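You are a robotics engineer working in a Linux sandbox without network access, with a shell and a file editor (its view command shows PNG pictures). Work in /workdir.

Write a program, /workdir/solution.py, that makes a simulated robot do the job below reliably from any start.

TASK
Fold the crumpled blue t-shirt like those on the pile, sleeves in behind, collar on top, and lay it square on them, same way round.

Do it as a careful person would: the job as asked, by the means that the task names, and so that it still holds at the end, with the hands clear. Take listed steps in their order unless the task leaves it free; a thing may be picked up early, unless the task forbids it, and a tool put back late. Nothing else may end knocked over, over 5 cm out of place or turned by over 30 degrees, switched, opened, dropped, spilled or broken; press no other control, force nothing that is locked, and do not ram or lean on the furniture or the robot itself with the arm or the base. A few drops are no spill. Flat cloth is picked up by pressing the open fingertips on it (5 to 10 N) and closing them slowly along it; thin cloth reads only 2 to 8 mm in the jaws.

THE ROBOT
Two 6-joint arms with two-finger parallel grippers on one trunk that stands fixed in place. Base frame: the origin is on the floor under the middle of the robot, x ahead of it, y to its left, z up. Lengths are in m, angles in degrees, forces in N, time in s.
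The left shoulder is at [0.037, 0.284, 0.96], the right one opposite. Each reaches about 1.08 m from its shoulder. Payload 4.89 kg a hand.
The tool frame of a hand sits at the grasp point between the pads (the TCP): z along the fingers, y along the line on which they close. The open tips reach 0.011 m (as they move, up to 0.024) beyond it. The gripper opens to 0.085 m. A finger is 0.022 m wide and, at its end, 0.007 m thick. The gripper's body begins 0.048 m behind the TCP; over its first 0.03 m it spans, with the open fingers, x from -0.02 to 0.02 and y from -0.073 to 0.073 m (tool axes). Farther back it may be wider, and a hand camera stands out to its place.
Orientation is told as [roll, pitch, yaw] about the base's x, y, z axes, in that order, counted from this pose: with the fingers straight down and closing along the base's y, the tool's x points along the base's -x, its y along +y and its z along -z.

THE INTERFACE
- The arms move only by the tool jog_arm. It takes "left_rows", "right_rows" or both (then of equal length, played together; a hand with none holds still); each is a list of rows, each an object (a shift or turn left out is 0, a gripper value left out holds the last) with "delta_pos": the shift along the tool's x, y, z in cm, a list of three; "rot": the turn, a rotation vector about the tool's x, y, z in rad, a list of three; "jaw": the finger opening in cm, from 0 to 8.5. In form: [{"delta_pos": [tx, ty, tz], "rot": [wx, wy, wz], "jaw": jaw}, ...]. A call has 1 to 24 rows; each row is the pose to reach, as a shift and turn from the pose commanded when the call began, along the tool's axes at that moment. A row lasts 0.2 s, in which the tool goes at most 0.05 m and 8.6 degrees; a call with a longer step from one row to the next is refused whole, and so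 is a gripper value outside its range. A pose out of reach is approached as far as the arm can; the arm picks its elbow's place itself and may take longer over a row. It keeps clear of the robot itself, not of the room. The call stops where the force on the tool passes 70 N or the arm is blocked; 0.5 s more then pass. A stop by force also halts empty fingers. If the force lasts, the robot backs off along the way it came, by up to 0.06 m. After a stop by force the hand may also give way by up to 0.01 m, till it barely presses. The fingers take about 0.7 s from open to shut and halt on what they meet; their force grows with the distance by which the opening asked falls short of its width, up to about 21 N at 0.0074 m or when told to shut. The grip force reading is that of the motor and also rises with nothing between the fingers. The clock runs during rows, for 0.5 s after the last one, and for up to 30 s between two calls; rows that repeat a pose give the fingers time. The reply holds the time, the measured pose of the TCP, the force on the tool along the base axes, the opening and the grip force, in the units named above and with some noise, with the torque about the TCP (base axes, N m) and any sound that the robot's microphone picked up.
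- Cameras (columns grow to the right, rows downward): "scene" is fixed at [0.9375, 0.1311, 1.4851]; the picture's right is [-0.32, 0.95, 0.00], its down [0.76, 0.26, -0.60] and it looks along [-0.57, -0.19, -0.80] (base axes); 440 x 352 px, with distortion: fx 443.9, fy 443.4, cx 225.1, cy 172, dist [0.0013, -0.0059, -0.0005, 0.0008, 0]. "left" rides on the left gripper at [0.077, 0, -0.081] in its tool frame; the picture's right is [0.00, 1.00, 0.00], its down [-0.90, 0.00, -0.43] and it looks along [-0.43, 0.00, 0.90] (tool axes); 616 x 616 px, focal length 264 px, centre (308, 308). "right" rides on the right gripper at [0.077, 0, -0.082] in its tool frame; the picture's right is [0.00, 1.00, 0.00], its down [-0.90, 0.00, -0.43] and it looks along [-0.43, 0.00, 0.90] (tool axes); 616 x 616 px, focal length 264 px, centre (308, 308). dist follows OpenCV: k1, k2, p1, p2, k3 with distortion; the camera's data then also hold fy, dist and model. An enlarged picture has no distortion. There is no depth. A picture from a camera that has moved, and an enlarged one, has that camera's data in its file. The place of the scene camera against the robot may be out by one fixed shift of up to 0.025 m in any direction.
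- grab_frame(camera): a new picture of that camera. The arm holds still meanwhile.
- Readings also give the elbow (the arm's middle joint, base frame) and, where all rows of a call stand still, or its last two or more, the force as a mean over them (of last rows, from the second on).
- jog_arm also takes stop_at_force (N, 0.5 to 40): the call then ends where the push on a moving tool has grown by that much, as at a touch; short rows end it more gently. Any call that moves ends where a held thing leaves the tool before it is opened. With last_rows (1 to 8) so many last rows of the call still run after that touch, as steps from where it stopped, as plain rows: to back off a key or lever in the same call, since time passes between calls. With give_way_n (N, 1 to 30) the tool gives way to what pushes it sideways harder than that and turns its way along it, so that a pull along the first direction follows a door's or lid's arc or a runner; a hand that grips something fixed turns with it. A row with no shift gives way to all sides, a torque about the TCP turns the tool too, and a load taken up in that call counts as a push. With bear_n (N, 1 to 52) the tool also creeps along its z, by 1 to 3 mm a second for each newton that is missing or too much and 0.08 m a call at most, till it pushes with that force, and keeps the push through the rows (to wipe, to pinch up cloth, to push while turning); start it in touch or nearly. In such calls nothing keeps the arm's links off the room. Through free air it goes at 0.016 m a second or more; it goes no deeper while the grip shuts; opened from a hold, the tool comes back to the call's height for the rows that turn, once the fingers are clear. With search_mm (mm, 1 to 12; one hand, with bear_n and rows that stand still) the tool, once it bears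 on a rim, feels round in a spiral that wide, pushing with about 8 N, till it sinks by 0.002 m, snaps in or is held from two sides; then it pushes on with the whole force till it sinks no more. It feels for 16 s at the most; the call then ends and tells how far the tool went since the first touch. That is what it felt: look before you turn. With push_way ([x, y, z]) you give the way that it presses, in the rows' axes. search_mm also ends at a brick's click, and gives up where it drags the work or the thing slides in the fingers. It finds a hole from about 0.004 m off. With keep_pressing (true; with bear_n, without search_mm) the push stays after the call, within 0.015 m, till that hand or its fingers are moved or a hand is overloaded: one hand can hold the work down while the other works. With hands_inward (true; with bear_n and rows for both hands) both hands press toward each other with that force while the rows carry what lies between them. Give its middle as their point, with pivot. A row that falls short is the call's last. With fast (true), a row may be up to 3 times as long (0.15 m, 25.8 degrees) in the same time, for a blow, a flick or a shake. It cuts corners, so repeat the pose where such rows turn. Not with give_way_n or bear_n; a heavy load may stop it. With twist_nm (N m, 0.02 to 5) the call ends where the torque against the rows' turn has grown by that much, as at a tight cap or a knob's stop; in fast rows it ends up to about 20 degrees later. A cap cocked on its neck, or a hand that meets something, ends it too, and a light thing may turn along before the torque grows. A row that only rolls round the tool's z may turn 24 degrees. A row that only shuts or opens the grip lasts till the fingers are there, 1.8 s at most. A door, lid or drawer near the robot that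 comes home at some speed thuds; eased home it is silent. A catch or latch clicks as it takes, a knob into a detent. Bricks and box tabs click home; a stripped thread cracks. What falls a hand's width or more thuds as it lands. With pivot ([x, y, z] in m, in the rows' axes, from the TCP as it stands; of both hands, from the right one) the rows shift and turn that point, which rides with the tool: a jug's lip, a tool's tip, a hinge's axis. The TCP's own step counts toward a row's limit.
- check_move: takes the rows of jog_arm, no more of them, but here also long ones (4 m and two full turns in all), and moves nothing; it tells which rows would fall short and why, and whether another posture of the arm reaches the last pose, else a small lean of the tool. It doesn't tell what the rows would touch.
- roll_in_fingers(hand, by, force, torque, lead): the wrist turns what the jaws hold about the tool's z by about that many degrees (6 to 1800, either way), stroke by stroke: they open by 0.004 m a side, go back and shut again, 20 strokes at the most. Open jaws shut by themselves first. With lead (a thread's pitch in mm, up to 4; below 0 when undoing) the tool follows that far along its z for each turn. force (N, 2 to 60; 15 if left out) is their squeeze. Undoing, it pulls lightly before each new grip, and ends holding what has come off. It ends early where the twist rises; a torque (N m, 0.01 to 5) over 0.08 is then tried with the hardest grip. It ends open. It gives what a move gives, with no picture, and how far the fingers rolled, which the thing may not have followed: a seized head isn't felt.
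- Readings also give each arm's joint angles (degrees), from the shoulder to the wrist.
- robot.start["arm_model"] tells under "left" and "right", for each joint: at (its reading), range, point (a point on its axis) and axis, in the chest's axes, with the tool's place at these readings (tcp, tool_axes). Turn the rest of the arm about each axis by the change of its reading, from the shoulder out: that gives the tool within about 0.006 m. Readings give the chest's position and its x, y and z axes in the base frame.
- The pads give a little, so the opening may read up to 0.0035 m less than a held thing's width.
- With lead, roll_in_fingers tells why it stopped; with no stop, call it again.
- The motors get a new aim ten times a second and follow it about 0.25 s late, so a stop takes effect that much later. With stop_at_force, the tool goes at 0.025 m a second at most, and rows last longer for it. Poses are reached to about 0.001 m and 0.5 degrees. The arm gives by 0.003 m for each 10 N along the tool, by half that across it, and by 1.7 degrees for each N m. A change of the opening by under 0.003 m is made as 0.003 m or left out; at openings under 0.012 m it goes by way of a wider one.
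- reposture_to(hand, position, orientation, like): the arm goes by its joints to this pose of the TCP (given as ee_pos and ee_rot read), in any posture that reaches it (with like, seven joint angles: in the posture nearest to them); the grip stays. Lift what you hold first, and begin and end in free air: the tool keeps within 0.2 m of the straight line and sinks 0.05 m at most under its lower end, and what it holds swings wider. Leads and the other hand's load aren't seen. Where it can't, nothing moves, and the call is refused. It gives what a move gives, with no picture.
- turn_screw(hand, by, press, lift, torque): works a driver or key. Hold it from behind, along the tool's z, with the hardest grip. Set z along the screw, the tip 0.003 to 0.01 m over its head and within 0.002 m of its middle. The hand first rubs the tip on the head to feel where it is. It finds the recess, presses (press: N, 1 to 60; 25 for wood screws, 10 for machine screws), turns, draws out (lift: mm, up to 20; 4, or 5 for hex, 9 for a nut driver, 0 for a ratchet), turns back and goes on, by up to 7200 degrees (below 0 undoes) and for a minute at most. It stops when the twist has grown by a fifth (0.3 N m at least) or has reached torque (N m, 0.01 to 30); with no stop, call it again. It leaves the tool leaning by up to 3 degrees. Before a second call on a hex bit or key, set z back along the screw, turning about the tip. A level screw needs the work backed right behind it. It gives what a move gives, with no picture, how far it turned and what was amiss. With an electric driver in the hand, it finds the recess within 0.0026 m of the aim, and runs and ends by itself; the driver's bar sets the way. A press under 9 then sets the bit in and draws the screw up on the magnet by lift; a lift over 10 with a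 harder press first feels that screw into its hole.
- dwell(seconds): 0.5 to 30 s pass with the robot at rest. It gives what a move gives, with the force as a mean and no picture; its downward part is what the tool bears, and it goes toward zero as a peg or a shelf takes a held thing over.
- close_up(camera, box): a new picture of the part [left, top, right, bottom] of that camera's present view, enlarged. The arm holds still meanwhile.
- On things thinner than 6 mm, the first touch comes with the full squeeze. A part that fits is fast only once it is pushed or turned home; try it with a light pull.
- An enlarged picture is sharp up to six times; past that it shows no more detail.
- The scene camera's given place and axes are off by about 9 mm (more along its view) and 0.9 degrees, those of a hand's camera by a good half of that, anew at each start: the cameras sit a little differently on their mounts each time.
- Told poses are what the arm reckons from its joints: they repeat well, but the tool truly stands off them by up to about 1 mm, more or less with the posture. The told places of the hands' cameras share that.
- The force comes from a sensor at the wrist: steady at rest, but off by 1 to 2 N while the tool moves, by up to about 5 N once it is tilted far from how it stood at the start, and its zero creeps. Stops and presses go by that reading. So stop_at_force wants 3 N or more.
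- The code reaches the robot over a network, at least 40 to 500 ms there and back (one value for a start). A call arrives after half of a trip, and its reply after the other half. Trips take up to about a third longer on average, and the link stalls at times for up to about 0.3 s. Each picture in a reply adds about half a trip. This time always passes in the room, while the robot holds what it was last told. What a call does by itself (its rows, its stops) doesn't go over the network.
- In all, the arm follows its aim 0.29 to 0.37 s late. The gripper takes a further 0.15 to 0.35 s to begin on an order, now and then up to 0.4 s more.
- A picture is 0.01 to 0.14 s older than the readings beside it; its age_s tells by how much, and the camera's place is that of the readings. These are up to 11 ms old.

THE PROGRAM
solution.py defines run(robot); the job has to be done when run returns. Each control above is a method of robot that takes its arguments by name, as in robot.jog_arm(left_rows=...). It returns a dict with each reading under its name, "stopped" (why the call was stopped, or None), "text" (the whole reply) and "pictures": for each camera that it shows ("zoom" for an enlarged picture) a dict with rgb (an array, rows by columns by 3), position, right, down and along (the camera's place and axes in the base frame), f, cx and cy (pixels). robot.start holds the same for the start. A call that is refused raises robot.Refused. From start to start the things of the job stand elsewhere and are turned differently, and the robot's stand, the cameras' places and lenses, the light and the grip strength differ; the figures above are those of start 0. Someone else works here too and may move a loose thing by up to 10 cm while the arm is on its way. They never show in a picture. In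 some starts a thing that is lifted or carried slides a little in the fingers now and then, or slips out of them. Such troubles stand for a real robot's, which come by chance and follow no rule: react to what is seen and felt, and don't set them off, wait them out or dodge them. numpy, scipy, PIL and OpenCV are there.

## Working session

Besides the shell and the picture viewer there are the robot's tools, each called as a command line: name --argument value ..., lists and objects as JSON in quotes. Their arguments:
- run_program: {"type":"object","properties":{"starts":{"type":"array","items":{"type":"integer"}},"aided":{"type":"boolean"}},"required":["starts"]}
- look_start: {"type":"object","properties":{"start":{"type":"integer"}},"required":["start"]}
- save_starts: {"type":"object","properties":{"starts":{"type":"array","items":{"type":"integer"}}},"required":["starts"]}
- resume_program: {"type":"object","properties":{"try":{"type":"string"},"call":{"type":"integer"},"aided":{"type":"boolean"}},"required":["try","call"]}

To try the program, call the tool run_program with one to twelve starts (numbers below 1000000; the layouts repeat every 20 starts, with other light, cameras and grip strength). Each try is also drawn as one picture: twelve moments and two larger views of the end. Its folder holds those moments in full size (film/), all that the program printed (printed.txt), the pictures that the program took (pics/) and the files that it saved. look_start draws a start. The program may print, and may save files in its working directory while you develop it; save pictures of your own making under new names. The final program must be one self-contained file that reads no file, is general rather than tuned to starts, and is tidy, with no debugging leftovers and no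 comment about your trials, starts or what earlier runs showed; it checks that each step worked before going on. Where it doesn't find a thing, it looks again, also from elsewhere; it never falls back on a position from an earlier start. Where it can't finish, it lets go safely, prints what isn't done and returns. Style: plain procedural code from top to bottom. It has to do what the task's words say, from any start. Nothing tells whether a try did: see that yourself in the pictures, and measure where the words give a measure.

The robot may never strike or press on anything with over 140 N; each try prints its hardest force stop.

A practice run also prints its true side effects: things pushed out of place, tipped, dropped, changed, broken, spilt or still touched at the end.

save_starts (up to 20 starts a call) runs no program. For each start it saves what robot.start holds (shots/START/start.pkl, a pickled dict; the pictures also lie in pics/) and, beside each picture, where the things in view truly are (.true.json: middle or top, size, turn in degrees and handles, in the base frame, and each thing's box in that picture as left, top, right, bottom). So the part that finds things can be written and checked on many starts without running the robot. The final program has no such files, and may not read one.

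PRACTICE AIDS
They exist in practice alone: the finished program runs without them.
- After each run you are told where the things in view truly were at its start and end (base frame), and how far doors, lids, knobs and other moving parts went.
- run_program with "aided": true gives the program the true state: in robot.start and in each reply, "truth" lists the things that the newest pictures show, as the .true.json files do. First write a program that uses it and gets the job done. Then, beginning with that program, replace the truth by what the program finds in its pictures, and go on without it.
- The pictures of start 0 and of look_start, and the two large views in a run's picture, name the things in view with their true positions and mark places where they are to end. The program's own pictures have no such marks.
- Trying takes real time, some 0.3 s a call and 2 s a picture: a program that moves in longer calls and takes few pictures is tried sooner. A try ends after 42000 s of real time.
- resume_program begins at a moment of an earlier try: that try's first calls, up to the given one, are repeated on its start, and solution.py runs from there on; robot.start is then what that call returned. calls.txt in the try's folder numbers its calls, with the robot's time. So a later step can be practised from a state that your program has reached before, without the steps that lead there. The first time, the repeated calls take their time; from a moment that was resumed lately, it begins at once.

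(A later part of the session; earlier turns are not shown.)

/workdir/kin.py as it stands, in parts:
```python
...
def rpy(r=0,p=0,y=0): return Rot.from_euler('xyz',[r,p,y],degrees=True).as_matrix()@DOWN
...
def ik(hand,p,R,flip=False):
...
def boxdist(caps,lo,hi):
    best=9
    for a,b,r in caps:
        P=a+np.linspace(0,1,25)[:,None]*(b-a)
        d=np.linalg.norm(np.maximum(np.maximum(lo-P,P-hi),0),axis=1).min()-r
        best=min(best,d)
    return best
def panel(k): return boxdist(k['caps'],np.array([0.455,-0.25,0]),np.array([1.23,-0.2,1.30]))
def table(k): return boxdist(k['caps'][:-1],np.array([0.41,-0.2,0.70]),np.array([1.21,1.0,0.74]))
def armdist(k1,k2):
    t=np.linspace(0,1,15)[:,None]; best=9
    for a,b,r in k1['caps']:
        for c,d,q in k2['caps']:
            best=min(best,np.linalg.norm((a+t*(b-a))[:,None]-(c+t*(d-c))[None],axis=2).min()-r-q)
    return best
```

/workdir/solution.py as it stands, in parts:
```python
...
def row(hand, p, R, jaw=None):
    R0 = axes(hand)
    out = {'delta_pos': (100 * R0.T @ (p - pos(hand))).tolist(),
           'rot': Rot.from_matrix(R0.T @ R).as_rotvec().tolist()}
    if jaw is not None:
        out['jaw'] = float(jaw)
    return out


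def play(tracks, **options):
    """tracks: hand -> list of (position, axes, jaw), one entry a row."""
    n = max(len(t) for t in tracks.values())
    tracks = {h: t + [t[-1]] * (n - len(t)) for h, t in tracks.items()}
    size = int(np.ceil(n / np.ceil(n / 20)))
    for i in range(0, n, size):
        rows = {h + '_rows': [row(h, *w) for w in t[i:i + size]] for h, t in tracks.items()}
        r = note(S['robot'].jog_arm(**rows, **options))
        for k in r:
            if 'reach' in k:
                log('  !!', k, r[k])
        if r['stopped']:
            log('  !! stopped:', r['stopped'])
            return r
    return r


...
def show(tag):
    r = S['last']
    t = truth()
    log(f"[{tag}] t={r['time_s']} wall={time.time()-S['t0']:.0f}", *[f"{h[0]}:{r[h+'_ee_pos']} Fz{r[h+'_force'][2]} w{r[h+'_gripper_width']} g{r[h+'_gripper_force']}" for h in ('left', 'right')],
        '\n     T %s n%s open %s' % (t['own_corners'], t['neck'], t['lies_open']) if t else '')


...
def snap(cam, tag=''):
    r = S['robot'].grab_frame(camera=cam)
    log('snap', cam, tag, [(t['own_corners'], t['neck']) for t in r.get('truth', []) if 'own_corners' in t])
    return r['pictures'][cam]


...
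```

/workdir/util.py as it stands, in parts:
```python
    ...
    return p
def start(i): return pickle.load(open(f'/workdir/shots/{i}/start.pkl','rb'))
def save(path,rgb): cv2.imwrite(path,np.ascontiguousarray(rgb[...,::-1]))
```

View /workdir/v/a.jpg

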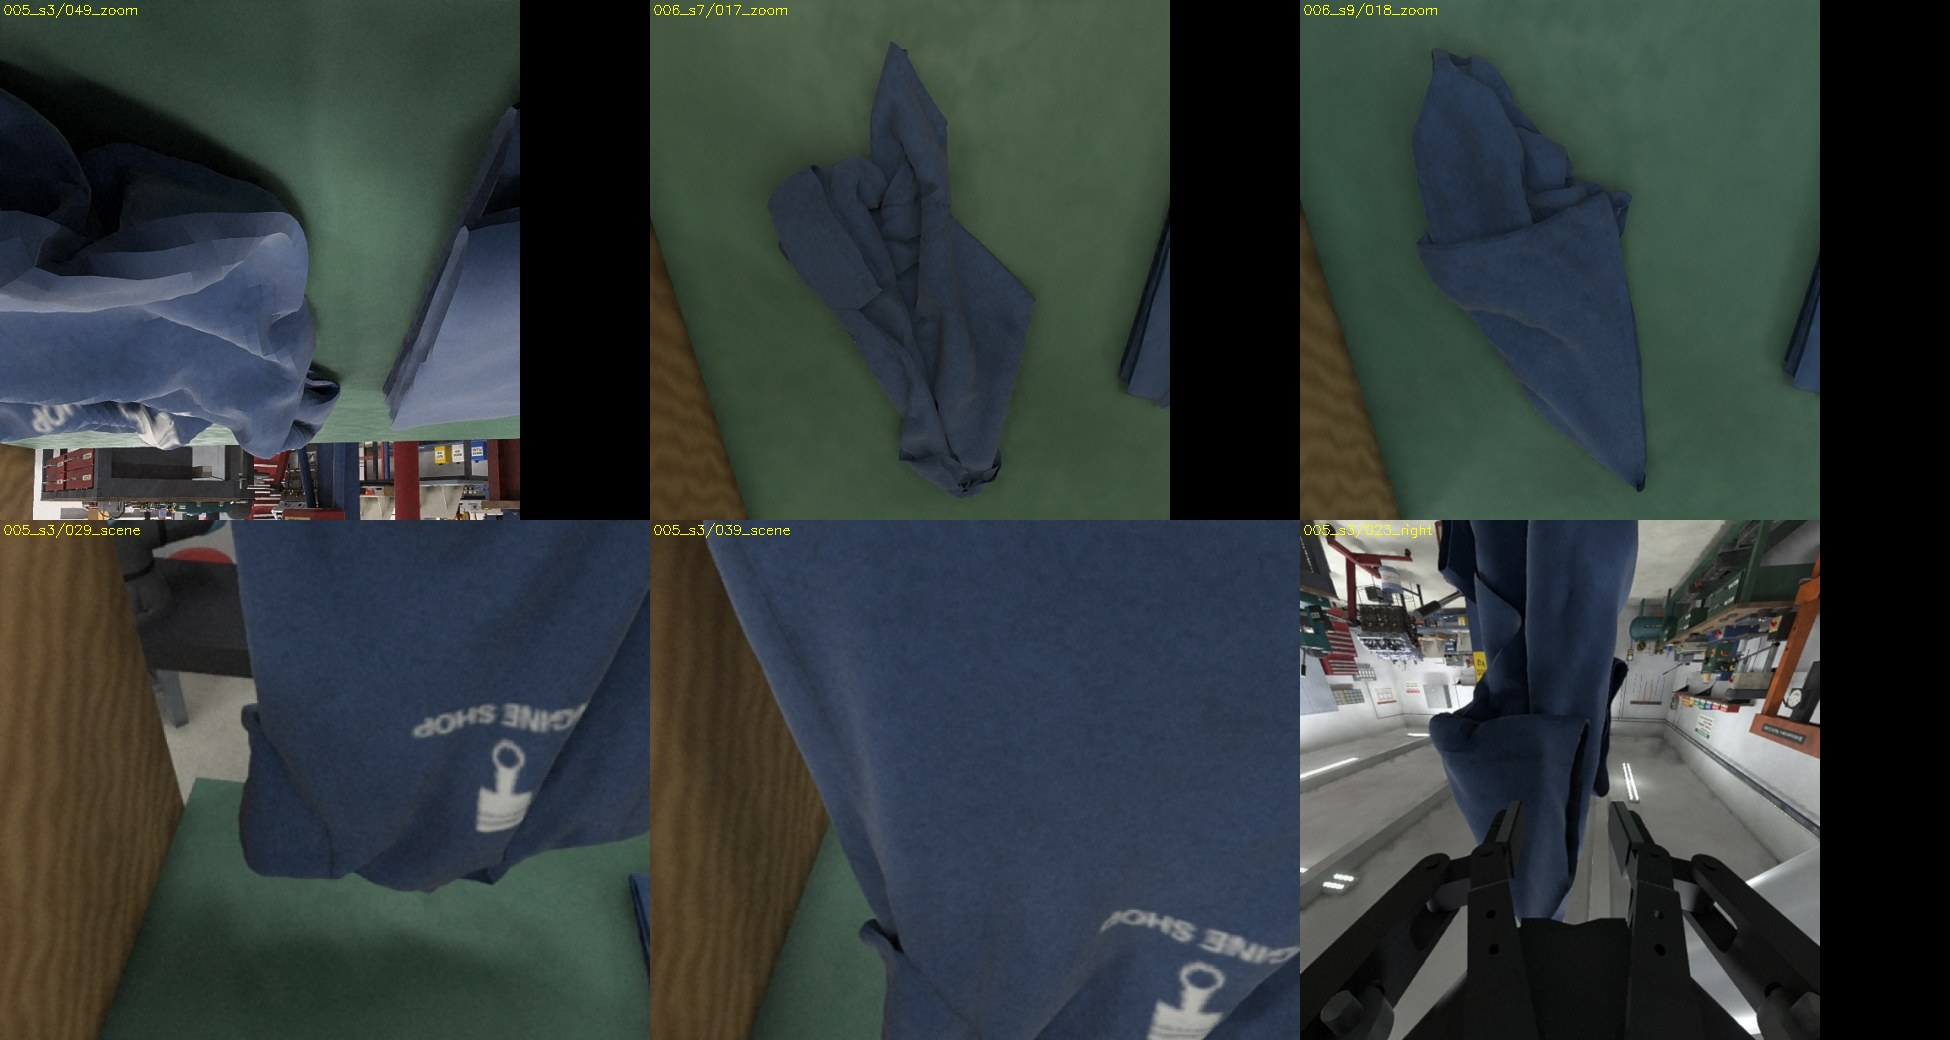

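```bash
cd /workdir; mkdir -p src; cat > src/a_motion.py <<'E'
import numpy as np
import cv2
from scipy.spatial.transform import Rotation

UP = np.array([0.0, 0.0, 1.0])
HANDS = ('left', 'right')
state = {}


class Failed(Exception):
    """A step could not be done."""


def unit(v):
    v = np.asarray(v, float)
    return v / np.linalg.norm(v, axis=-1, keepdims=True)


def way(degrees):
    return np.array([np.cos(np.radians(degrees)), np.sin(np.radians(degrees))])


def heading(v):
    return float(np.degrees(np.arctan2(v[1], v[0])))


def wrap(degrees, period=360):
    return (degrees + period / 2) % period - period / 2


# ---------------------------------------------------------------- the arms

def place(hand):
    return np.array(state['reading'][hand + '_ee_pos'], float)


def axes(hand):
    turn = Rotation.from_euler('xyz', state['reading'][hand + '_ee_rot'], degrees=True)
    return turn.as_matrix() * [-1, 1, -1]


def aimed(yaw, lean):
    """Tool axes with level jaws, the fingers leaning from straight down toward the heading yaw."""
    angles = np.stack(np.broadcast_arrays(0.0, -np.asarray(lean, float), yaw), -1)
    return Rotation.from_euler('xyz', angles, degrees=True).as_matrix() * [-1, 1, -1]


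def aim_of(hand):
    frame = axes(hand)
    yaw = heading(frame[:2, 1]) - 90
    return wrap(yaw), float(np.degrees(np.arctan2(frame[:2, 2] @ way(yaw), -frame[2, 2])))


def box_gap(points, low, high):
    return np.linalg.norm(np.maximum(np.maximum(low - points, points - high), 0), axis=-1)


def room(hand, tcp, frames):
    """How much room (m) the arm has with the tool at tcp, for each of the tool frames."""
    side = 1 if hand == 'right' else -1
    base = np.array([0.06, -0.42 * side, 0.96])
    across, closing, fingers = frames[..., 0], frames[..., 1], frames[..., 2]
    wrist = tcp - 0.242 * fingers
    radius = np.linalg.norm((wrist - base)[:, :2], axis=1)
    swing = np.arctan2(wrist[:, 1] - base[1], wrist[:, 0] - base[0])
    swing -= side * np.arcsin(np.minimum(0.134 / radius, 1))
    ahead = np.stack([np.cos(swing), np.sin(swing), 0 * swing], 1)
    inward = side * np.cross(UP, ahead)
    link = np.cross(fingers, side * inward)
    bend = np.linalg.norm(link, axis=1)
    link /= bend[:, None] + 1e-9
    forearm = wrist - 0.1 * link - 0.127 * inward
    out, high = ((forearm - base) * ahead).sum(1), forearm[:, 2] - base[2]
    reach = np.hypot(out, high)
    fold = np.arccos(np.clip((reach ** 2 - 0.425 ** 2 - 0.392 ** 2) / (2 * 0.425 * 0.392), -1, 1))
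    rise = np.arctan2(out, high) - np.arctan2(0.392 * np.sin(fold), 0.425 + 0.392 * np.cos(fold))
    elbow = base + 0.425 * (np.sin(rise)[:, None] * ahead + np.cos(rise)[:, None] * UP)
    roll = np.arccos(np.clip(-(link * across).sum(1), -1, 1))
    body = [(elbow + (forearm - elbow) * t, 0.045) for t in np.linspace(0.125, 1, 8)]
    body += [(elbow - 0.03 * inward, 0.06), (forearm - 0.03 * inward, 0.045), (wrist - 0.1 * link, 0.045),
             (wrist, 0.055), (tcp - 0.17 * fingers, 0.045), (tcp - 0.11 * fingers, 0.045)]
    grip = [(tcp - 0.06 * fingers + s * closing, 0.022) for s in (-0.04, 0.04)]
    grip.append((tcp - 0.09 * fingers + 0.075 * across, 0.022))
    points = np.stack([p for p, _ in body + grip])
    radii = np.array([r for _, r in body + grip])[:, None]
    gaps = [(box_gap(points, *state['panel']) - radii).min(0),
            (box_gap(points, *state['table']) - radii).min(0) + 0.01,
            (box_gap(points[:len(body)], *STAND) - radii[:len(body)]).min(0) - 0.03,
            (0.816 - reach) * 2, (reach - 0.22) / 2, (radius - 0.17) / 2,
            (bend - 0.3) / 4, (np.radians(168) - roll) / 4]
    if 'pile_box' in state:
        gaps.append((box_gap(points, *state['pile_box']) - radii).min(0) + 0.01)
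    return np.min(gaps, 0)


STAND = np.array([-0.2, -0.6, 0.0]), np.array([0.17, 0.6, 0.8])
YAWS, LEANS = (g.ravel() for g in np.meshgrid(np.arange(-180, 180, 10.0), np.arange(-100, 101, 10.0)))
FRAMES = aimed(YAWS, LEANS)


def crowding(hand, tcp, frames=FRAMES):
    return 40 * np.maximum(0.035 - room(hand, np.asarray(tcp, float), frames), 0) ** 2 / 0.035 ** 2


def plan(hand, points, last=None, like=None):
    """The tool's (yaw, lean) at each point: turning little, with room, and ending at last if given."""
    def turning(yaw, lean):
        return (wrap(YAWS[:, None] - yaw) ** 2 + (LEANS[:, None] - lean) ** 2) / 900

    steps = turning(YAWS, LEANS)
    cost, trail = turning(*aim_of(hand))[:, 0], []
    for i, point in enumerate(points):
        if i:
            total = steps + cost
            trail.append(total.argmin(1))
            cost = total.min(1)
        cost = cost + crowding(hand, point) + 0.02 * (LEANS / 30) ** 2
        if like is not None:
            cost = cost + 0.3 * turning(*like)[:, 0]
    if last is not None:
        cost = cost + 100 * turning(*last)[:, 0]
    chosen = [cost.argmin()]
    for back in reversed(trail):
        chosen.insert(0, back[chosen[0]])
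    aims = [(YAWS[k], LEANS[k]) for k in chosen]
    return aims if last is None else aims[:-1] + [last]


def call(name, **arguments):
    reply = getattr(state['robot'], name)(**arguments)
    state['reading'] = reply
    trace(name, reply)
    return reply


def play(poses, jaw=None, **options):
    """Run the hands through poses (hand -> list of (position, axes)), one pose a row."""
    count = len(next(iter(poses.values())))
    size = int(np.ceil(count / np.ceil(count / 24)))
    for first in range(0, count, size):
        rows = {}
        for hand, track in poses.items():
            origin, frame = place(hand), axes(hand)
            rows[hand + '_rows'] = [{'delta_pos': (100 * frame.T @ (p - origin)).tolist(),
                                     'rot': Rotation.from_matrix(frame.T @ f).as_rotvec().tolist()}
                                    for p, f in track[first:first + size]]
            if jaw is not None:
                rows[hand + '_rows'][0]['jaw'] = jaw
        reply = call('jog_arm', **rows, **options)
        if first + size < count and any(np.linalg.norm(place(h) - t[first + size][0]) > 0.0495 * (1 + 2 * ('fast' in options))
                                        for h, t in poses.items()):
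            raise Failed('an arm could not follow its path')
        if reply['stopped']:
            break
    return reply


def move(paths, speed=0.22, ends=None, like=None, jaw=None, **options):
    """Move the hands together through their points (hand -> list of positions, equally many)."""
    corners = {h: np.vstack([place(h), np.array(p, float)]) for h, p in paths.items()}
    legs = np.max([np.linalg.norm(np.diff(c, axis=0), axis=1) for c in corners.values()], 0)
    marks = np.concatenate([[0]] + [i + np.arange(1, n + 1) / n for i, n in enumerate(np.ceil(legs / 0.09 + 1e-6))])
    tracks = {}
    for hand, corner in corners.items():
        points = np.stack([np.interp(marks, np.arange(len(corner)), corner[:, k]) for k in range(3)], 1)
        end = (ends or {}).get(hand)
        aims = np.array([aim_of(hand)] + plan(hand, points[1:], end, (like or {}).get(hand)))
        aims[:, 0] = np.unwrap(aims[:, 0], period=360)
        tracks[hand] = np.hstack([points, aims])
    needs = [np.maximum(np.linalg.norm(np.diff(t[:, :3], axis=0), axis=1) / (0.2 * speed),
                        np.linalg.norm(np.diff(t[:, 3:], axis=0), axis=1) / 7.5) for t in tracks.values()]
    clock = np.concatenate([[0], np.cumsum(np.max(needs, 0) + 1e-6)])
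    ticks = np.linspace(0, clock[-1], int(np.ceil(clock[-1])) + 1)[1:]
    poses = {}
    for hand, track in tracks.items():
        rows = np.stack([np.interp(ticks, clock, track[:, k]) for k in range(5)], 1)
        poses[hand] = list(zip(rows[:, :3], aimed(rows[:, 3], rows[:, 4])))
    return play(poses, jaw, **options)


def shift(offsets, speed=0.2, jaw=None, **options):
    """Move the hands straight by their offsets, without turning them."""
    count = max(1, int(np.ceil(max(np.linalg.norm(o) for o in offsets.values()) / (0.2 * speed))))
    return play({h: [(place(h) + np.array(o) * (i + 1) / count, axes(h)) for i in range(count)]
                 for h, o in offsets.items()}, jaw, **options)


def grip(hands, opening):
    return call('jog_arm', **{hand + '_rows': [{'jaw': opening}] for hand in hands})


def holds(hand):
    return state['reading'][hand + '_gripper_width'] > 0.001

E
cat > src/z_debug.py <<'E'

import time, os
T0 = time.time()


def log(*a):
    with open('log.txt', 'a') as f:
        print(*a, file=f)


def truth():
    for t in state['reading'].get('truth', []) or []:
        if 'own_corners' in t:
            return t


def trace(name, r):
    state['n'] = state.get('n', 0) + 1
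    if 'left_ee_pos' not in r:
        return
    t = truth()
    log(f"#{state['n']} t={r['time_s']} w={time.time()-T0:.0f}", *[f"{h[0]}:{r[h+'_ee_pos']} a({aim_of(h)[0]:.0f},{aim_of(h)[1]:.0f}) F{r[h+'_force']} w{1000*r[h+'_gripper_width']:.1f} g{r[h+'_gripper_force']}" for h in HANDS],
        '\n     T %s n%s open %s' % (t['own_corners'], t['neck'], t['lies_open']) if t else '')
    for k in r:
        if k not in ('stopped', 'text', 'time_s', 'truth', 'pictures', 'arm_model') and not k.startswith(('left_', 'right_', 'chest', 'left joints', 'right joints')):
            log('  !!', k, r[k])
    if r['stopped'] and 'as much as was asked' not in r['stopped']:
        log('  !! stopped:', r['stopped'])


def mark(*a):
    log('==', *a)
E
cat > mock.py <<'E'
"""Kinematic stand-in for the robot: checks row limits, reach and clearances, draws flat polygons."""
import numpy as np, cv2, pickle, sys, os, importlib.util, time
from scipy.spatial.transform import Rotation as Rot
import kin
class Refused(Exception): pass
class Mock:
    Refused=Refused
    def __init__(s,i=0,scene=None,verbose=True):
        s.start=pickle.load(open(f'/workdir/shots/{i}/start.pkl','rb'))
        s.p={h:np.array(s.start[h+'_ee_pos']) for h in ('left','right')}
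        s.R={h:kin.rpy(*s.start[h+'_ee_rot']) for h in s.p}
        s.w={h:0.085 for h in s.p}; s.t=0; s.n=0; s.scene=scene; s.verbose=verbose; s.truth=None; s.j={}; s.cpu=time.process_time(); s.think=0
    def reply(s,stopped=None):
        r={'stopped':stopped,'text':'','time_s':round(s.t,1),'pictures':{}}
        for h in s.p:
            r[h+'_ee_pos']=s.p[h].round(4).tolist()
            r[h+'_ee_rot']=Rot.from_matrix(s.R[h]@kin.DOWN).as_euler('xyz',degrees=True).round(1).tolist()
            r[h+'_force']=[0,0,0]; r[h+'_gripper_width']=s.w[h]; r[h+'_gripper_force']=20
        if s.truth: r['truth']=s.truth(s)
        s.cpu=time.process_time()
        return r
    def jog_arm(s,left_rows=None,right_rows=None,fast=False,stop_at_force=None,**kw):
        s.think+=time.process_time()-s.cpu
        s.n+=1; rows={h:r for h,r in (('left',left_rows),('right',right_rows)) if r}
        n={len(r) for r in rows.values()}; assert len(n)==1; n=n.pop(); assert 1<=n<=24
        p0,R0=dict(s.p),dict(s.R); worst={}; k=3 if fast else 1
        def w(name,v,i):
            if name not in worst or v<worst[name][0]: worst[name]=(v,i)
        for i in range(n):
            for h,r in rows.items():
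                p=p0[h]+R0[h]@np.array(r[i].get('delta_pos',[0,0,0]))/100; R=R0[h]@Rot.from_rotvec(r[i].get('rot',[0,0,0])).as_matrix()
                if np.linalg.norm(p-s.p[h])>0.05*k or np.degrees(Rot.from_matrix(R@s.R[h].T).magnitude())>8.6*k: raise Refused(f'row {i} too far')
                s.p[h],s.R[h]=p,R
                if 'jaw' in r[i]: assert 0<=r[i]['jaw']<=8.5; s.w[h]=max(0.003,r[i]['jaw']/100)
            K={h:kin.ik(h,s.p[h],s.R[h]) for h in s.p}
            for h in rows:
                q=K[h]
                if q is None: w(h+' inner',-1,i); continue
                w(h+' reach',0.816-q['L']+0.012,i)
                if 'caps' not in q: continue
                w(h+' panel',kin.panel(q),i); w(h+' table',kin.table(q)+0.01,i)
                w(h+' stand',kin.boxdist(q['caps'][2:6],np.array([-0.2,-0.6,0]),np.array([0.17,0.6,0.8]))-0.02,i)
                w(h+' sing',(q['sing']-0.2)/4,i); w(h+' j7',(175-abs(q['j'][6]))/300,i); w(h+' j4',(164-q['j'][3])/300,i)
                if h in s.j: w(h+' jump',(45*k-abs(q['j']-s.j[h]).max())/300,i)
                s.j[h]=q['j']
            if all(q and 'caps' in q for q in K.values()): w('arms',kin.armdist(K['left'],K['right'])-0.01,i)
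        s.t+=0.2*n+0.9+(1.2 if n==1 else 0)+(0.8 if stop_at_force else 0)
        bad={a:(round(v,3),i) for a,(v,i) in worst.items() if v<0.014}
        if s.verbose or bad: print(s.n,'t=%.0f'%s.t,n,*[f'{h[0]}{s.p[h].round(2)}' for h in rows],'BAD '+str(bad) if bad else '')
        return s.reply('as much as was asked' if stop_at_force else None)
    def dwell(s,seconds): s.n+=1; s.t+=seconds; return s.reply()
    def picture(s,camera,box=None):
        s.n+=1; s.t+=0.4
        if camera=='scene': return {'pictures':{'scene':s.start['pictures']['scene']},'text':'','stopped':None}
        R=s.R[camera]; pic={'position':s.p[camera]+R@[0.077,0,-0.081],'right':R@[0,1,0],'down':R@[-0.9025,0,-0.4307],'along':R@[-0.4307,0,0.9025],'f':263.7,'cx':308.,'cy':308.}
        if box is not None:
            z=616/max(box[2]-box[0],box[3]-box[1]); pic.update(f=263.7*z,cx=(308-box[0])*z,cy=(308-box[1])*z)
        u,v=np.meshgrid(np.arange(616),np.arange(616))
        d=pic['along']+((u-pic['cx'])/pic['f'])[...,None]*pic['right']+((v-pic['cy'])/pic['f'])[...,None]*pic['down']
        im=np.zeros((616,616,3),'u1'); im[:]=(150,145,130)
        def paint(poly,z,col):
            t=(z-pic['position'][2])/d[...,2]; P=pic['position'][:2]+d[...,:2]*t[...,None]
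            m=np.zeros((1400,1600),'u1'); cv2.fillPoly(m,[((np.array(poly)[:,::-1]+[0.4,0])*1000).astype('i4')],1)
            k=cv2.remap(m,((P[...,1]+0.4)*1000).astype('f4'),(P[...,0]*1000).astype('f4'),cv2.INTER_NEAREST)
            im[(k>0)&(t>0)]=col
        paint([(0.41,-0.2),(1.21,-0.2),(1.21,1),(0.41,1)],0.74,(90,120,97))
        for item in s.scene(s): paint(*item)
        pic['rgb']=im; s.cpu=time.process_time()
        return {'pictures':{'zoom' if box is not None else camera:pic},'text':'','stopped':None}
    def grab_frame(s,camera): return s.picture(camera)
    def close_up(s,camera,box): return s.picture(camera,box)
    def check_move(s,**kw): return {'text':''}
BLUE=(60,78,105)
def load(path='/workdir/solution.py'):
    os.makedirs('/tmp/mock',exist_ok=True); os.chdir('/tmp/mock')
    if os.path.exists('log.txt'): os.remove('log.txt')
    spec=importlib.util.spec_from_file_location('sol',path); m=importlib.util.module_from_spec(spec); spec.loader.exec_module(m); return m
E
grep -h -A3 "^snap left" runs/005_start3/log.txt | head -3; cat runs/006_start9/calls.txt | tr '\n' ';'
```

```text
snap left  [([[0.476, 0.28, 0.755], [0.47, -0.052, 0.767], [0.812, -0.026, 0.741], [0.719, 0.348, 0.741]], [0.746, 0.165, 0.745])]
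1 3.4 s jog_arm;2 7.9 s jog_arm;3 9.4 s jog_arm;4 15.4 s jog_arm;5 18.9 s jog_arm;6 22.2 s jog_arm;7 22.6 s grab_frame;8 26.4 s jog_arm;9 29.9 s jog_arm;10 31.8 s jog_arm;11 36.0 s jog_arm;12 36.4 s grab_frame;13 37.0 s close_up;14 41.1 s jog_arm;15 42.8 s jog_arm;16 45.9 s jog_arm;
```

```bash
cd /workdir; cat > src/b_vision.py <<'E'

# ---------------------------------------------------------------- seeing

CORNER, CELL, CELLS = np.array([0.30, -0.30]), 0.002, (470, 560)
GRID = np.stack(np.meshgrid(*[CORNER[k] + CELL * np.arange(CELLS[k]) for k in (0, 1)], indexing='ij'), -1)


def project(picture, points):
    offset = np.asarray(points, float) - picture['position']
    depth = np.maximum(offset @ picture['along'], 1e-3)
    return np.stack([picture['cx'] + picture['f'] * (offset @ picture['right']) / depth,
                     picture['cy'] + picture['f'] * (offset @ picture['down']) / depth], -1)


def from_above(picture, height):
    """The picture redrawn as a map of the level at that height."""
    pixel = project(picture, np.dstack([GRID, np.full(CELLS, height)])).astype('f4')
    return cv2.remap(np.ascontiguousarray(picture['rgb']), pixel[..., 0], pixel[..., 1], cv2.INTER_LINEAR)


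def blue_in(rgb):
    light = np.log(cv2.GaussianBlur(rgb.astype('f4'), (0, 0), 1.0) + 4)
    return (light[..., 2] - light[..., 1] > 0.08) & (light[..., 2] - light[..., 0] > 0.22)


def shirt_points(hand):
    picture = state['robot'].grab_frame(camera=hand)['pictures'][hand]
    state['n'] = state.get('n', 0) + 1
    mask = blue_in(from_above(picture, 0.745)) & (GRID[..., 1] < 0.36) & (GRID[..., 1] > -0.2)
    mask = cv2.morphologyEx(mask.astype('u1'), cv2.MORPH_OPEN, np.ones((2, 2), 'u1'))
    count, labels, stats, _ = cv2.connectedComponentsWithStats(mask)
    if count < 2:
        raise Failed('no shirt in view')
    return GRID[labels == 1 + np.argmax(stats[1:, 4])]


def tip_toward(points, direction, depth=0.03):
    """Where to pinch the point of the cloth that lies farthest that way, and which way it points."""
    tip = points[np.argmax(points @ direction)]
    near = np.linalg.norm(points - tip, axis=1)
    return points[near < depth].mean(0), heading(tip - points[near < 0.05].mean(0))

E
cat > src/c_exp.py <<'E'

def pinch_aim(hand, spot, along, slack=30):
    """The least leaning aim with room at the spot whose jaws close across the heading along."""
    cost = crowding(hand, spot) + (LEANS / 15) ** 2 + (wrap(YAWS - along, 180) / slack) ** 2
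    cost += (wrap(YAWS - aim_of(hand)[0]) / 120) ** 2
    best = np.argmin(cost)
    if room(hand, spot, FRAMES[best:best + 1])[0] < 0.01:
        raise Failed('the cloth lies out of reach')
    return YAWS[best], LEANS[best]


def pinch(hand, xy, along, opening=3.5, level=0.74):
    aim = pinch_aim(hand, np.append(xy, level + 0.025), along)
    frame = aimed(*aim)
    spot = np.append(xy, level) - 0.0235 * frame[:, 2] + 0.011 * abs(frame[2, 0]) * UP
    move({hand: [spot + 0.09 * UP, spot + 0.012 * UP]}, ends={hand: aim}, like={hand: aim}, jaw=opening)
    play({hand: [(spot + d * UP, frame) for d in (0.008, 0.004, 0, -0.004)]}, stop_at_force=4)
    r = grip([hand], 0)
    if state['reading'][hand + '_gripper_force'] < 15:
        log(r['text'])
    shift({hand: 0.04 * UP}, speed=0.1)
    mark('pinched', hand, np.round(xy, 3), aim)


def park():
    here = place('right')
    aside = min(here[1], -0.38) if here[0] > 0.43 else here[1]
    shift({'right': [0, aside - here[1], 0]})
    shift({'right': [0.32 - here[0], 0, 0]})


def overview():
    move({'left': [place('left') + 0.06 * UP, (0.6, 0.1, 1.28)]}, ends={'left': (0, 14)}, jaw=8.5)
    pts = shirt_points('left')
    state['robot'].close_up(camera='left', box=[138, 10, 478, 350])
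    state['n'] += 1
    return pts


def kind(hand):
    c = np.array(truth()['own_corners'])
    d = np.linalg.norm(c - place(hand), axis=1)
    mark(hand, 'holds', int(d.argmin()), np.round(d, 3))
    return int(d.argmin())


def run(robot):
    state.update(robot=robot, reading=robot.start)
    state['panel'] = np.array([0.455, -0.25, 0]), np.array([1.23, -0.2, 1.30])
    state['table'] = np.array([0.41, -0.2, 0.70]), np.array([1.21, 1.0, 0.74])
    xs = [0.5912, 0.5376, 0.5919, 0.6207, 0.5693, 0.5316, 0.6429, 0.533, 0.5365, 0.5884, 0.5279, 0.5452]
    v = int(np.argmin(np.abs(np.array(xs) - place('left')[0])))
    park()
    move({'right': [(0.28, -0.2, 1.1)]}, ends={'right': (20, 0)})
    xy, along = [((0.645, -0.112), 90), ((0.645, -0.112), 0), ((0.655, -0.013), 90), ((0.87, -0.08), 0), ((0.70, 0.05), 0), ((0.77, -0.06), 0)][v % 6]
    if v % 6 == 5:
        move({'left': [(*xy, 0.95), (*xy, 0.83)]}, ends={'left': (0, 0)}, jaw=3)
        grip(['left'], 0)
    else:
        pinch('left', np.array(xy), along, opening=3)
    move({'left': [(0.6, 0.05, 1.1), (0.5, 0.08, 1.56)]})
    kind('left')
    move({'left': [(0.62, 0.16, 1.41), (0.92, 0.34, 1.02)], 'right': [place('right'), (0.42, 0.04, 1.1)]}, ends={'right': (30, 15)})
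    pinch('right', *tip_toward(shirt_points('right'), way(210)))
    move({'right': [(0.56, 0.1, 1.1)], 'left': [(0.8, 0.32, 1.02)]})
    grip(['left'], 8.5)
    move({'right': [(0.58, 0.12, 1.25), (0.66, 0.16, 1.56)], 'left': [(0.8, 0.45, 1.1), (0.62, 0.5, 1.1)]})
    kind('right')
    move({'right': [(0.55, 0.12, 1.43), (0.27, 0.0, 1.12)], 'left': [place('left'), (0.68, 0.2, 1.12)]}, ends={'left': (0, 5)})
    pinch('left', *tip_toward(shirt_points('left'), way(15)))
    span = 0.56 if v < 6 else 0.63
    r0, r1 = np.array([0.45, -0.1, 1.3]), np.array([0.27, 0.02, 1.0])
    u = np.append(way(60), 0) * span
    move({'left': [(0.66, 0.25, 1.1), r0 + u], 'right': [(0.36, -0.05, 1.2), r0]})
    kl, kr = kind('left'), kind('right')
    move({'left': [r1 + u], 'right': [r1]})
    c = np.array(truth()['own_corners'])
    if {kl, kr} not in ({0, 2}, {0, 3}, {1, 2}, {1, 3}):
        mark('no diagonal')
        return
    apex = c[5 - max(kl, kr)]
    free = 'left' if kl > 1 else 'right'
    grip([free], 8.5)
    if free == 'left':
        move({'left': [(0.62, 0.4, 1.12), (0.66, 0.15, 1.15)]}, ends={'left': (0, 5)})
    else:
        move({'right': [(0.3, 0.02, 1.1), (0.5, 0.15, 1.12)]}, ends={'right': (30, 10)})
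    pts = shirt_points(free)
    apex = np.array(truth()['own_corners'])[5 - max(kl, kr)]
    pts = pts[np.linalg.norm(pts - apex[:2], axis=1) < 0.06]
    pinch(free, *tip_toward(pts, unit(apex[:2] - pts.mean(0))))
    u = np.array([0.44, 0, 0])
    r0 = np.array([0.44, 0.42, 1.42])
    move({'right': [(0.42, 0.1, 1.1), r0], 'left': [(0.72, 0.32, 1.1), r0 + u]})
    kind('left'), kind('right')
    for i in range(7):
        before = np.array(state['reading']['left_force'])
        shift({'left': [0.02, 0, 0]})
        if before[0] - state['reading']['left_force'][0] > 1.2:
            break
    u = place('left') - place('right') - [0.01, 0, 0]
    path = np.array([(0.44, 0.36, 1.33), (0.44, 0.15, 1.08), (0.44, -0.02, 0.85), (0.44, -0.08, 0.785)])
    move({'right': path, 'left': path + u}, speed=0.18)
    grip(HANDS, 4)
    shift({'left': 0.08 * UP, 'right': 0.08 * UP})
    move({'right': [(0.3, -0.15, 1.05)]})
    overview()
E
cat > build.sh <<'E'
cd /workdir; cat src/a_motion.py src/b_vision.py ${1:-src/c_exp.py} src/z_debug.py > solution.py
E
sh build.sh; cat > t1.py <<'E'
import mock, numpy as np, sys
for case in (0,1):
    m=mock.load()
    def scene(s):
        tip=np.array((0.53,0.1) if s.n<16 else (0.68,0.17) if s.n<28 else [(0.65,0.25),(0.55,0.07)][case]); d=m.way(30 if s.n<16 else 195 if s.n<28 else 150); e=np.array([-d[1],d[0]])
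        return [([tip,tip+0.3*d+0.1*e,tip+0.3*d-0.1*e],0.745,mock.BLUE)]
    r=mock.Mock(case*7,scene,verbose=case==0)
    def truth(s):
        l,rr=s.p['left'].tolist(),s.p['right'].tolist()
        c=[l,[0,0,0],rr,[0.65,0.25,0.74]] if case==0 else [rr,[0,0,0],l,[0.55,0.07,0.74]]
        return [dict(own_corners=c,neck=0,lies_open=0)]
    r.truth=truth
    m.run(r); print('think',r.think)
E
python3 t1.py
```

```text
1 t=2 1 r[ 0.41 -0.23  1.06] BAD {'right panel': (np.float64(-0.023), 0)}
2 t=4 3 r[ 0.32 -0.23  1.06] BAD {'right panel': (np.float64(0.008), 0)}
3 t=5 3 r[ 0.28 -0.2   1.1 ] 
4 t=9 13 l[ 0.64 -0.11  0.78] 
5 t=11 4 l[ 0.64 -0.11  0.76] 
6 t=14 1 l[ 0.64 -0.11  0.76] 
7 t=15 2 l[ 0.64 -0.11  0.8 ] 
8 t=20 19 l[0.5  0.08 1.56] 
9 t=24 17 l[0.92 0.34 1.02] r[0.42 0.04 1.1 ] 
11 t=27 10 r[0.55 0.11 0.78] 
12 t=30 4 r[0.55 0.11 0.76] 
13 t=32 1 r[0.55 0.11 0.76] 
14 t=33 2 r[0.55 0.11 0.8 ] 
15 t=36 7 l[0.8  0.32 1.02] r[0.56 0.1  1.1 ] 
16 t=38 1 l[0.8  0.32 1.02] 
17 t=41 11 l[0.62 0.5  1.1 ] r[0.66 0.16 1.56] 
18 t=45 15 l[0.68 0.2  1.12] r[ 0.27 -0.    1.12] 
20 t=48 8 l[0.66 0.17 0.78] 
21 t=50 4 l[0.66 0.17 0.76] 
22 t=53 1 l[0.66 0.17 0.76] 
23 t=54 2 l[0.66 0.17 0.8 ] 
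24 t=57 13 l[0.73 0.38 1.3 ] r[ 0.45 -0.1   1.3 ] 
25 t=60 9 l[0.55 0.5  1.  ] r[0.27 0.02 1.  ] 
26 t=62 1 r[0.27 0.02 1.  ] 
27 t=65 9 r[0.5  0.15 1.12] 
29 t=69 12 r[0.63 0.27 0.78] 
30 t=71 4 r[0.63 0.27 0.76] 
31 t=74 1 r[0.63 0.27 0.76] 
32 t=75 2 r[0.63 0.27 0.8 ] 
33 t=80 21 l[0.88 0.42 1.42] r[0.44 0.42 1.42] BAD {'arms': (np.float64(-0.037), 20)}
34 t=82 1 l[0.9  0.42 1.42] BAD {'arms': (np.float64(-0.021), 0)}
35 t=85 1 l[0.92 0.42 1.42] BAD {'arms': (np.float64(0.003), 0)}
36 t=87 1 l[0.94 0.42 1.42] BAD {'left reach': (np.float64(0.006), 0)}
37 t=89 1 l[0.96 0.42 1.42] BAD {'left reach': (np.float64(-0.01), 0)}
38 t=91 1 l[0.98 0.42 1.42] BAD {'left reach': (np.float64(-0.025), 0)}
39 t=94 1 l[1.   0.42 1.42] BAD {'left reach': (np.float64(-0.041), 0)}
40 t=96 1 l[1.02 0.42 1.42] BAD {'left reach': (np.float64(-0.057), 0)}
41 t=100 13 l[1.01 0.18 1.11] r[0.44 0.18 1.11] BAD {'left reach': (np.float64(-0.021), 0), 'arms': (np.float64(-0.077), 8)}
42 t=103 12 l[ 1.01 -0.08  0.79] r[ 0.44 -0.08  0.79] BAD {'left reach': (np.float64(0.013), 11), 'left table': (np.float64(0.013), 11), 'arms': (np.float64(0.013), 0)}
43 t=105 1 l[ 1.01 -0.08  0.79] r[ 0.44 -0.08  0.79] BAD {'left reach': (np.float64(0.013), 0), 'left table': (np.float64(0.013), 0)}
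44 t=106 2 l[ 1.01 -0.08  0.87] r[ 0.44 -0.08  0.87] 
45 t=109 6 r[ 0.3  -0.15  1.05] 
46 t=112 15 l[0.6  0.1  1.28] 
think 0.5601914650000008
33 t=79 21 l[0.88 0.42 1.42] r[0.44 0.42 1.42] BAD {'arms': (np.float64(-0.047), 18)}
34 t=82 1 l[0.9  0.42 1.42] BAD {'arms': (np.float64(0.008), 0)}
35 t=84 1 l[0.92 0.42 1.42] BAD {'left reach': (np.float64(0.001), 0)}
36 t=86 1 l[0.94 0.42 1.42] BAD {'left reach': (np.float64(-0.014), 0)}
37 t=89 1 l[0.96 0.42 1.42] BAD {'left reach': (np.float64(-0.029), 0)}
38 t=91 1 l[0.98 0.42 1.42] BAD {'left reach': (np.float64(-0.045), 0)}
39 t=93 1 l[1.   0.42 1.42] BAD {'left reach': (np.float64(-0.061), 0)}
40 t=95 1 l[1.02 0.42 1.42] BAD {'left reach': (np.float64(-0.076), 0)}
41 t=99 13 l[1.01 0.2  1.14] r[0.44 0.2  1.14] BAD {'left reach': (np.float64(-0.043), 0), 'arms': (np.float64(-0.082), 9)}
42 t=102 13 l[ 1.01 -0.08  0.79] r[ 0.44 -0.08  0.79] BAD {'left reach': (np.float64(0.013), 12), 'left table': (np.float64(0.013), 12), 'arms': (np.float64(-0.009), 0)}
43 t=105 1 l[ 1.01 -0.08  0.79] r[ 0.44 -0.08  0.79] BAD {'left reach': (np.float64(0.013), 0), 'left table': (np.float64(0.013), 0)}
think 0.5678995860000011
```

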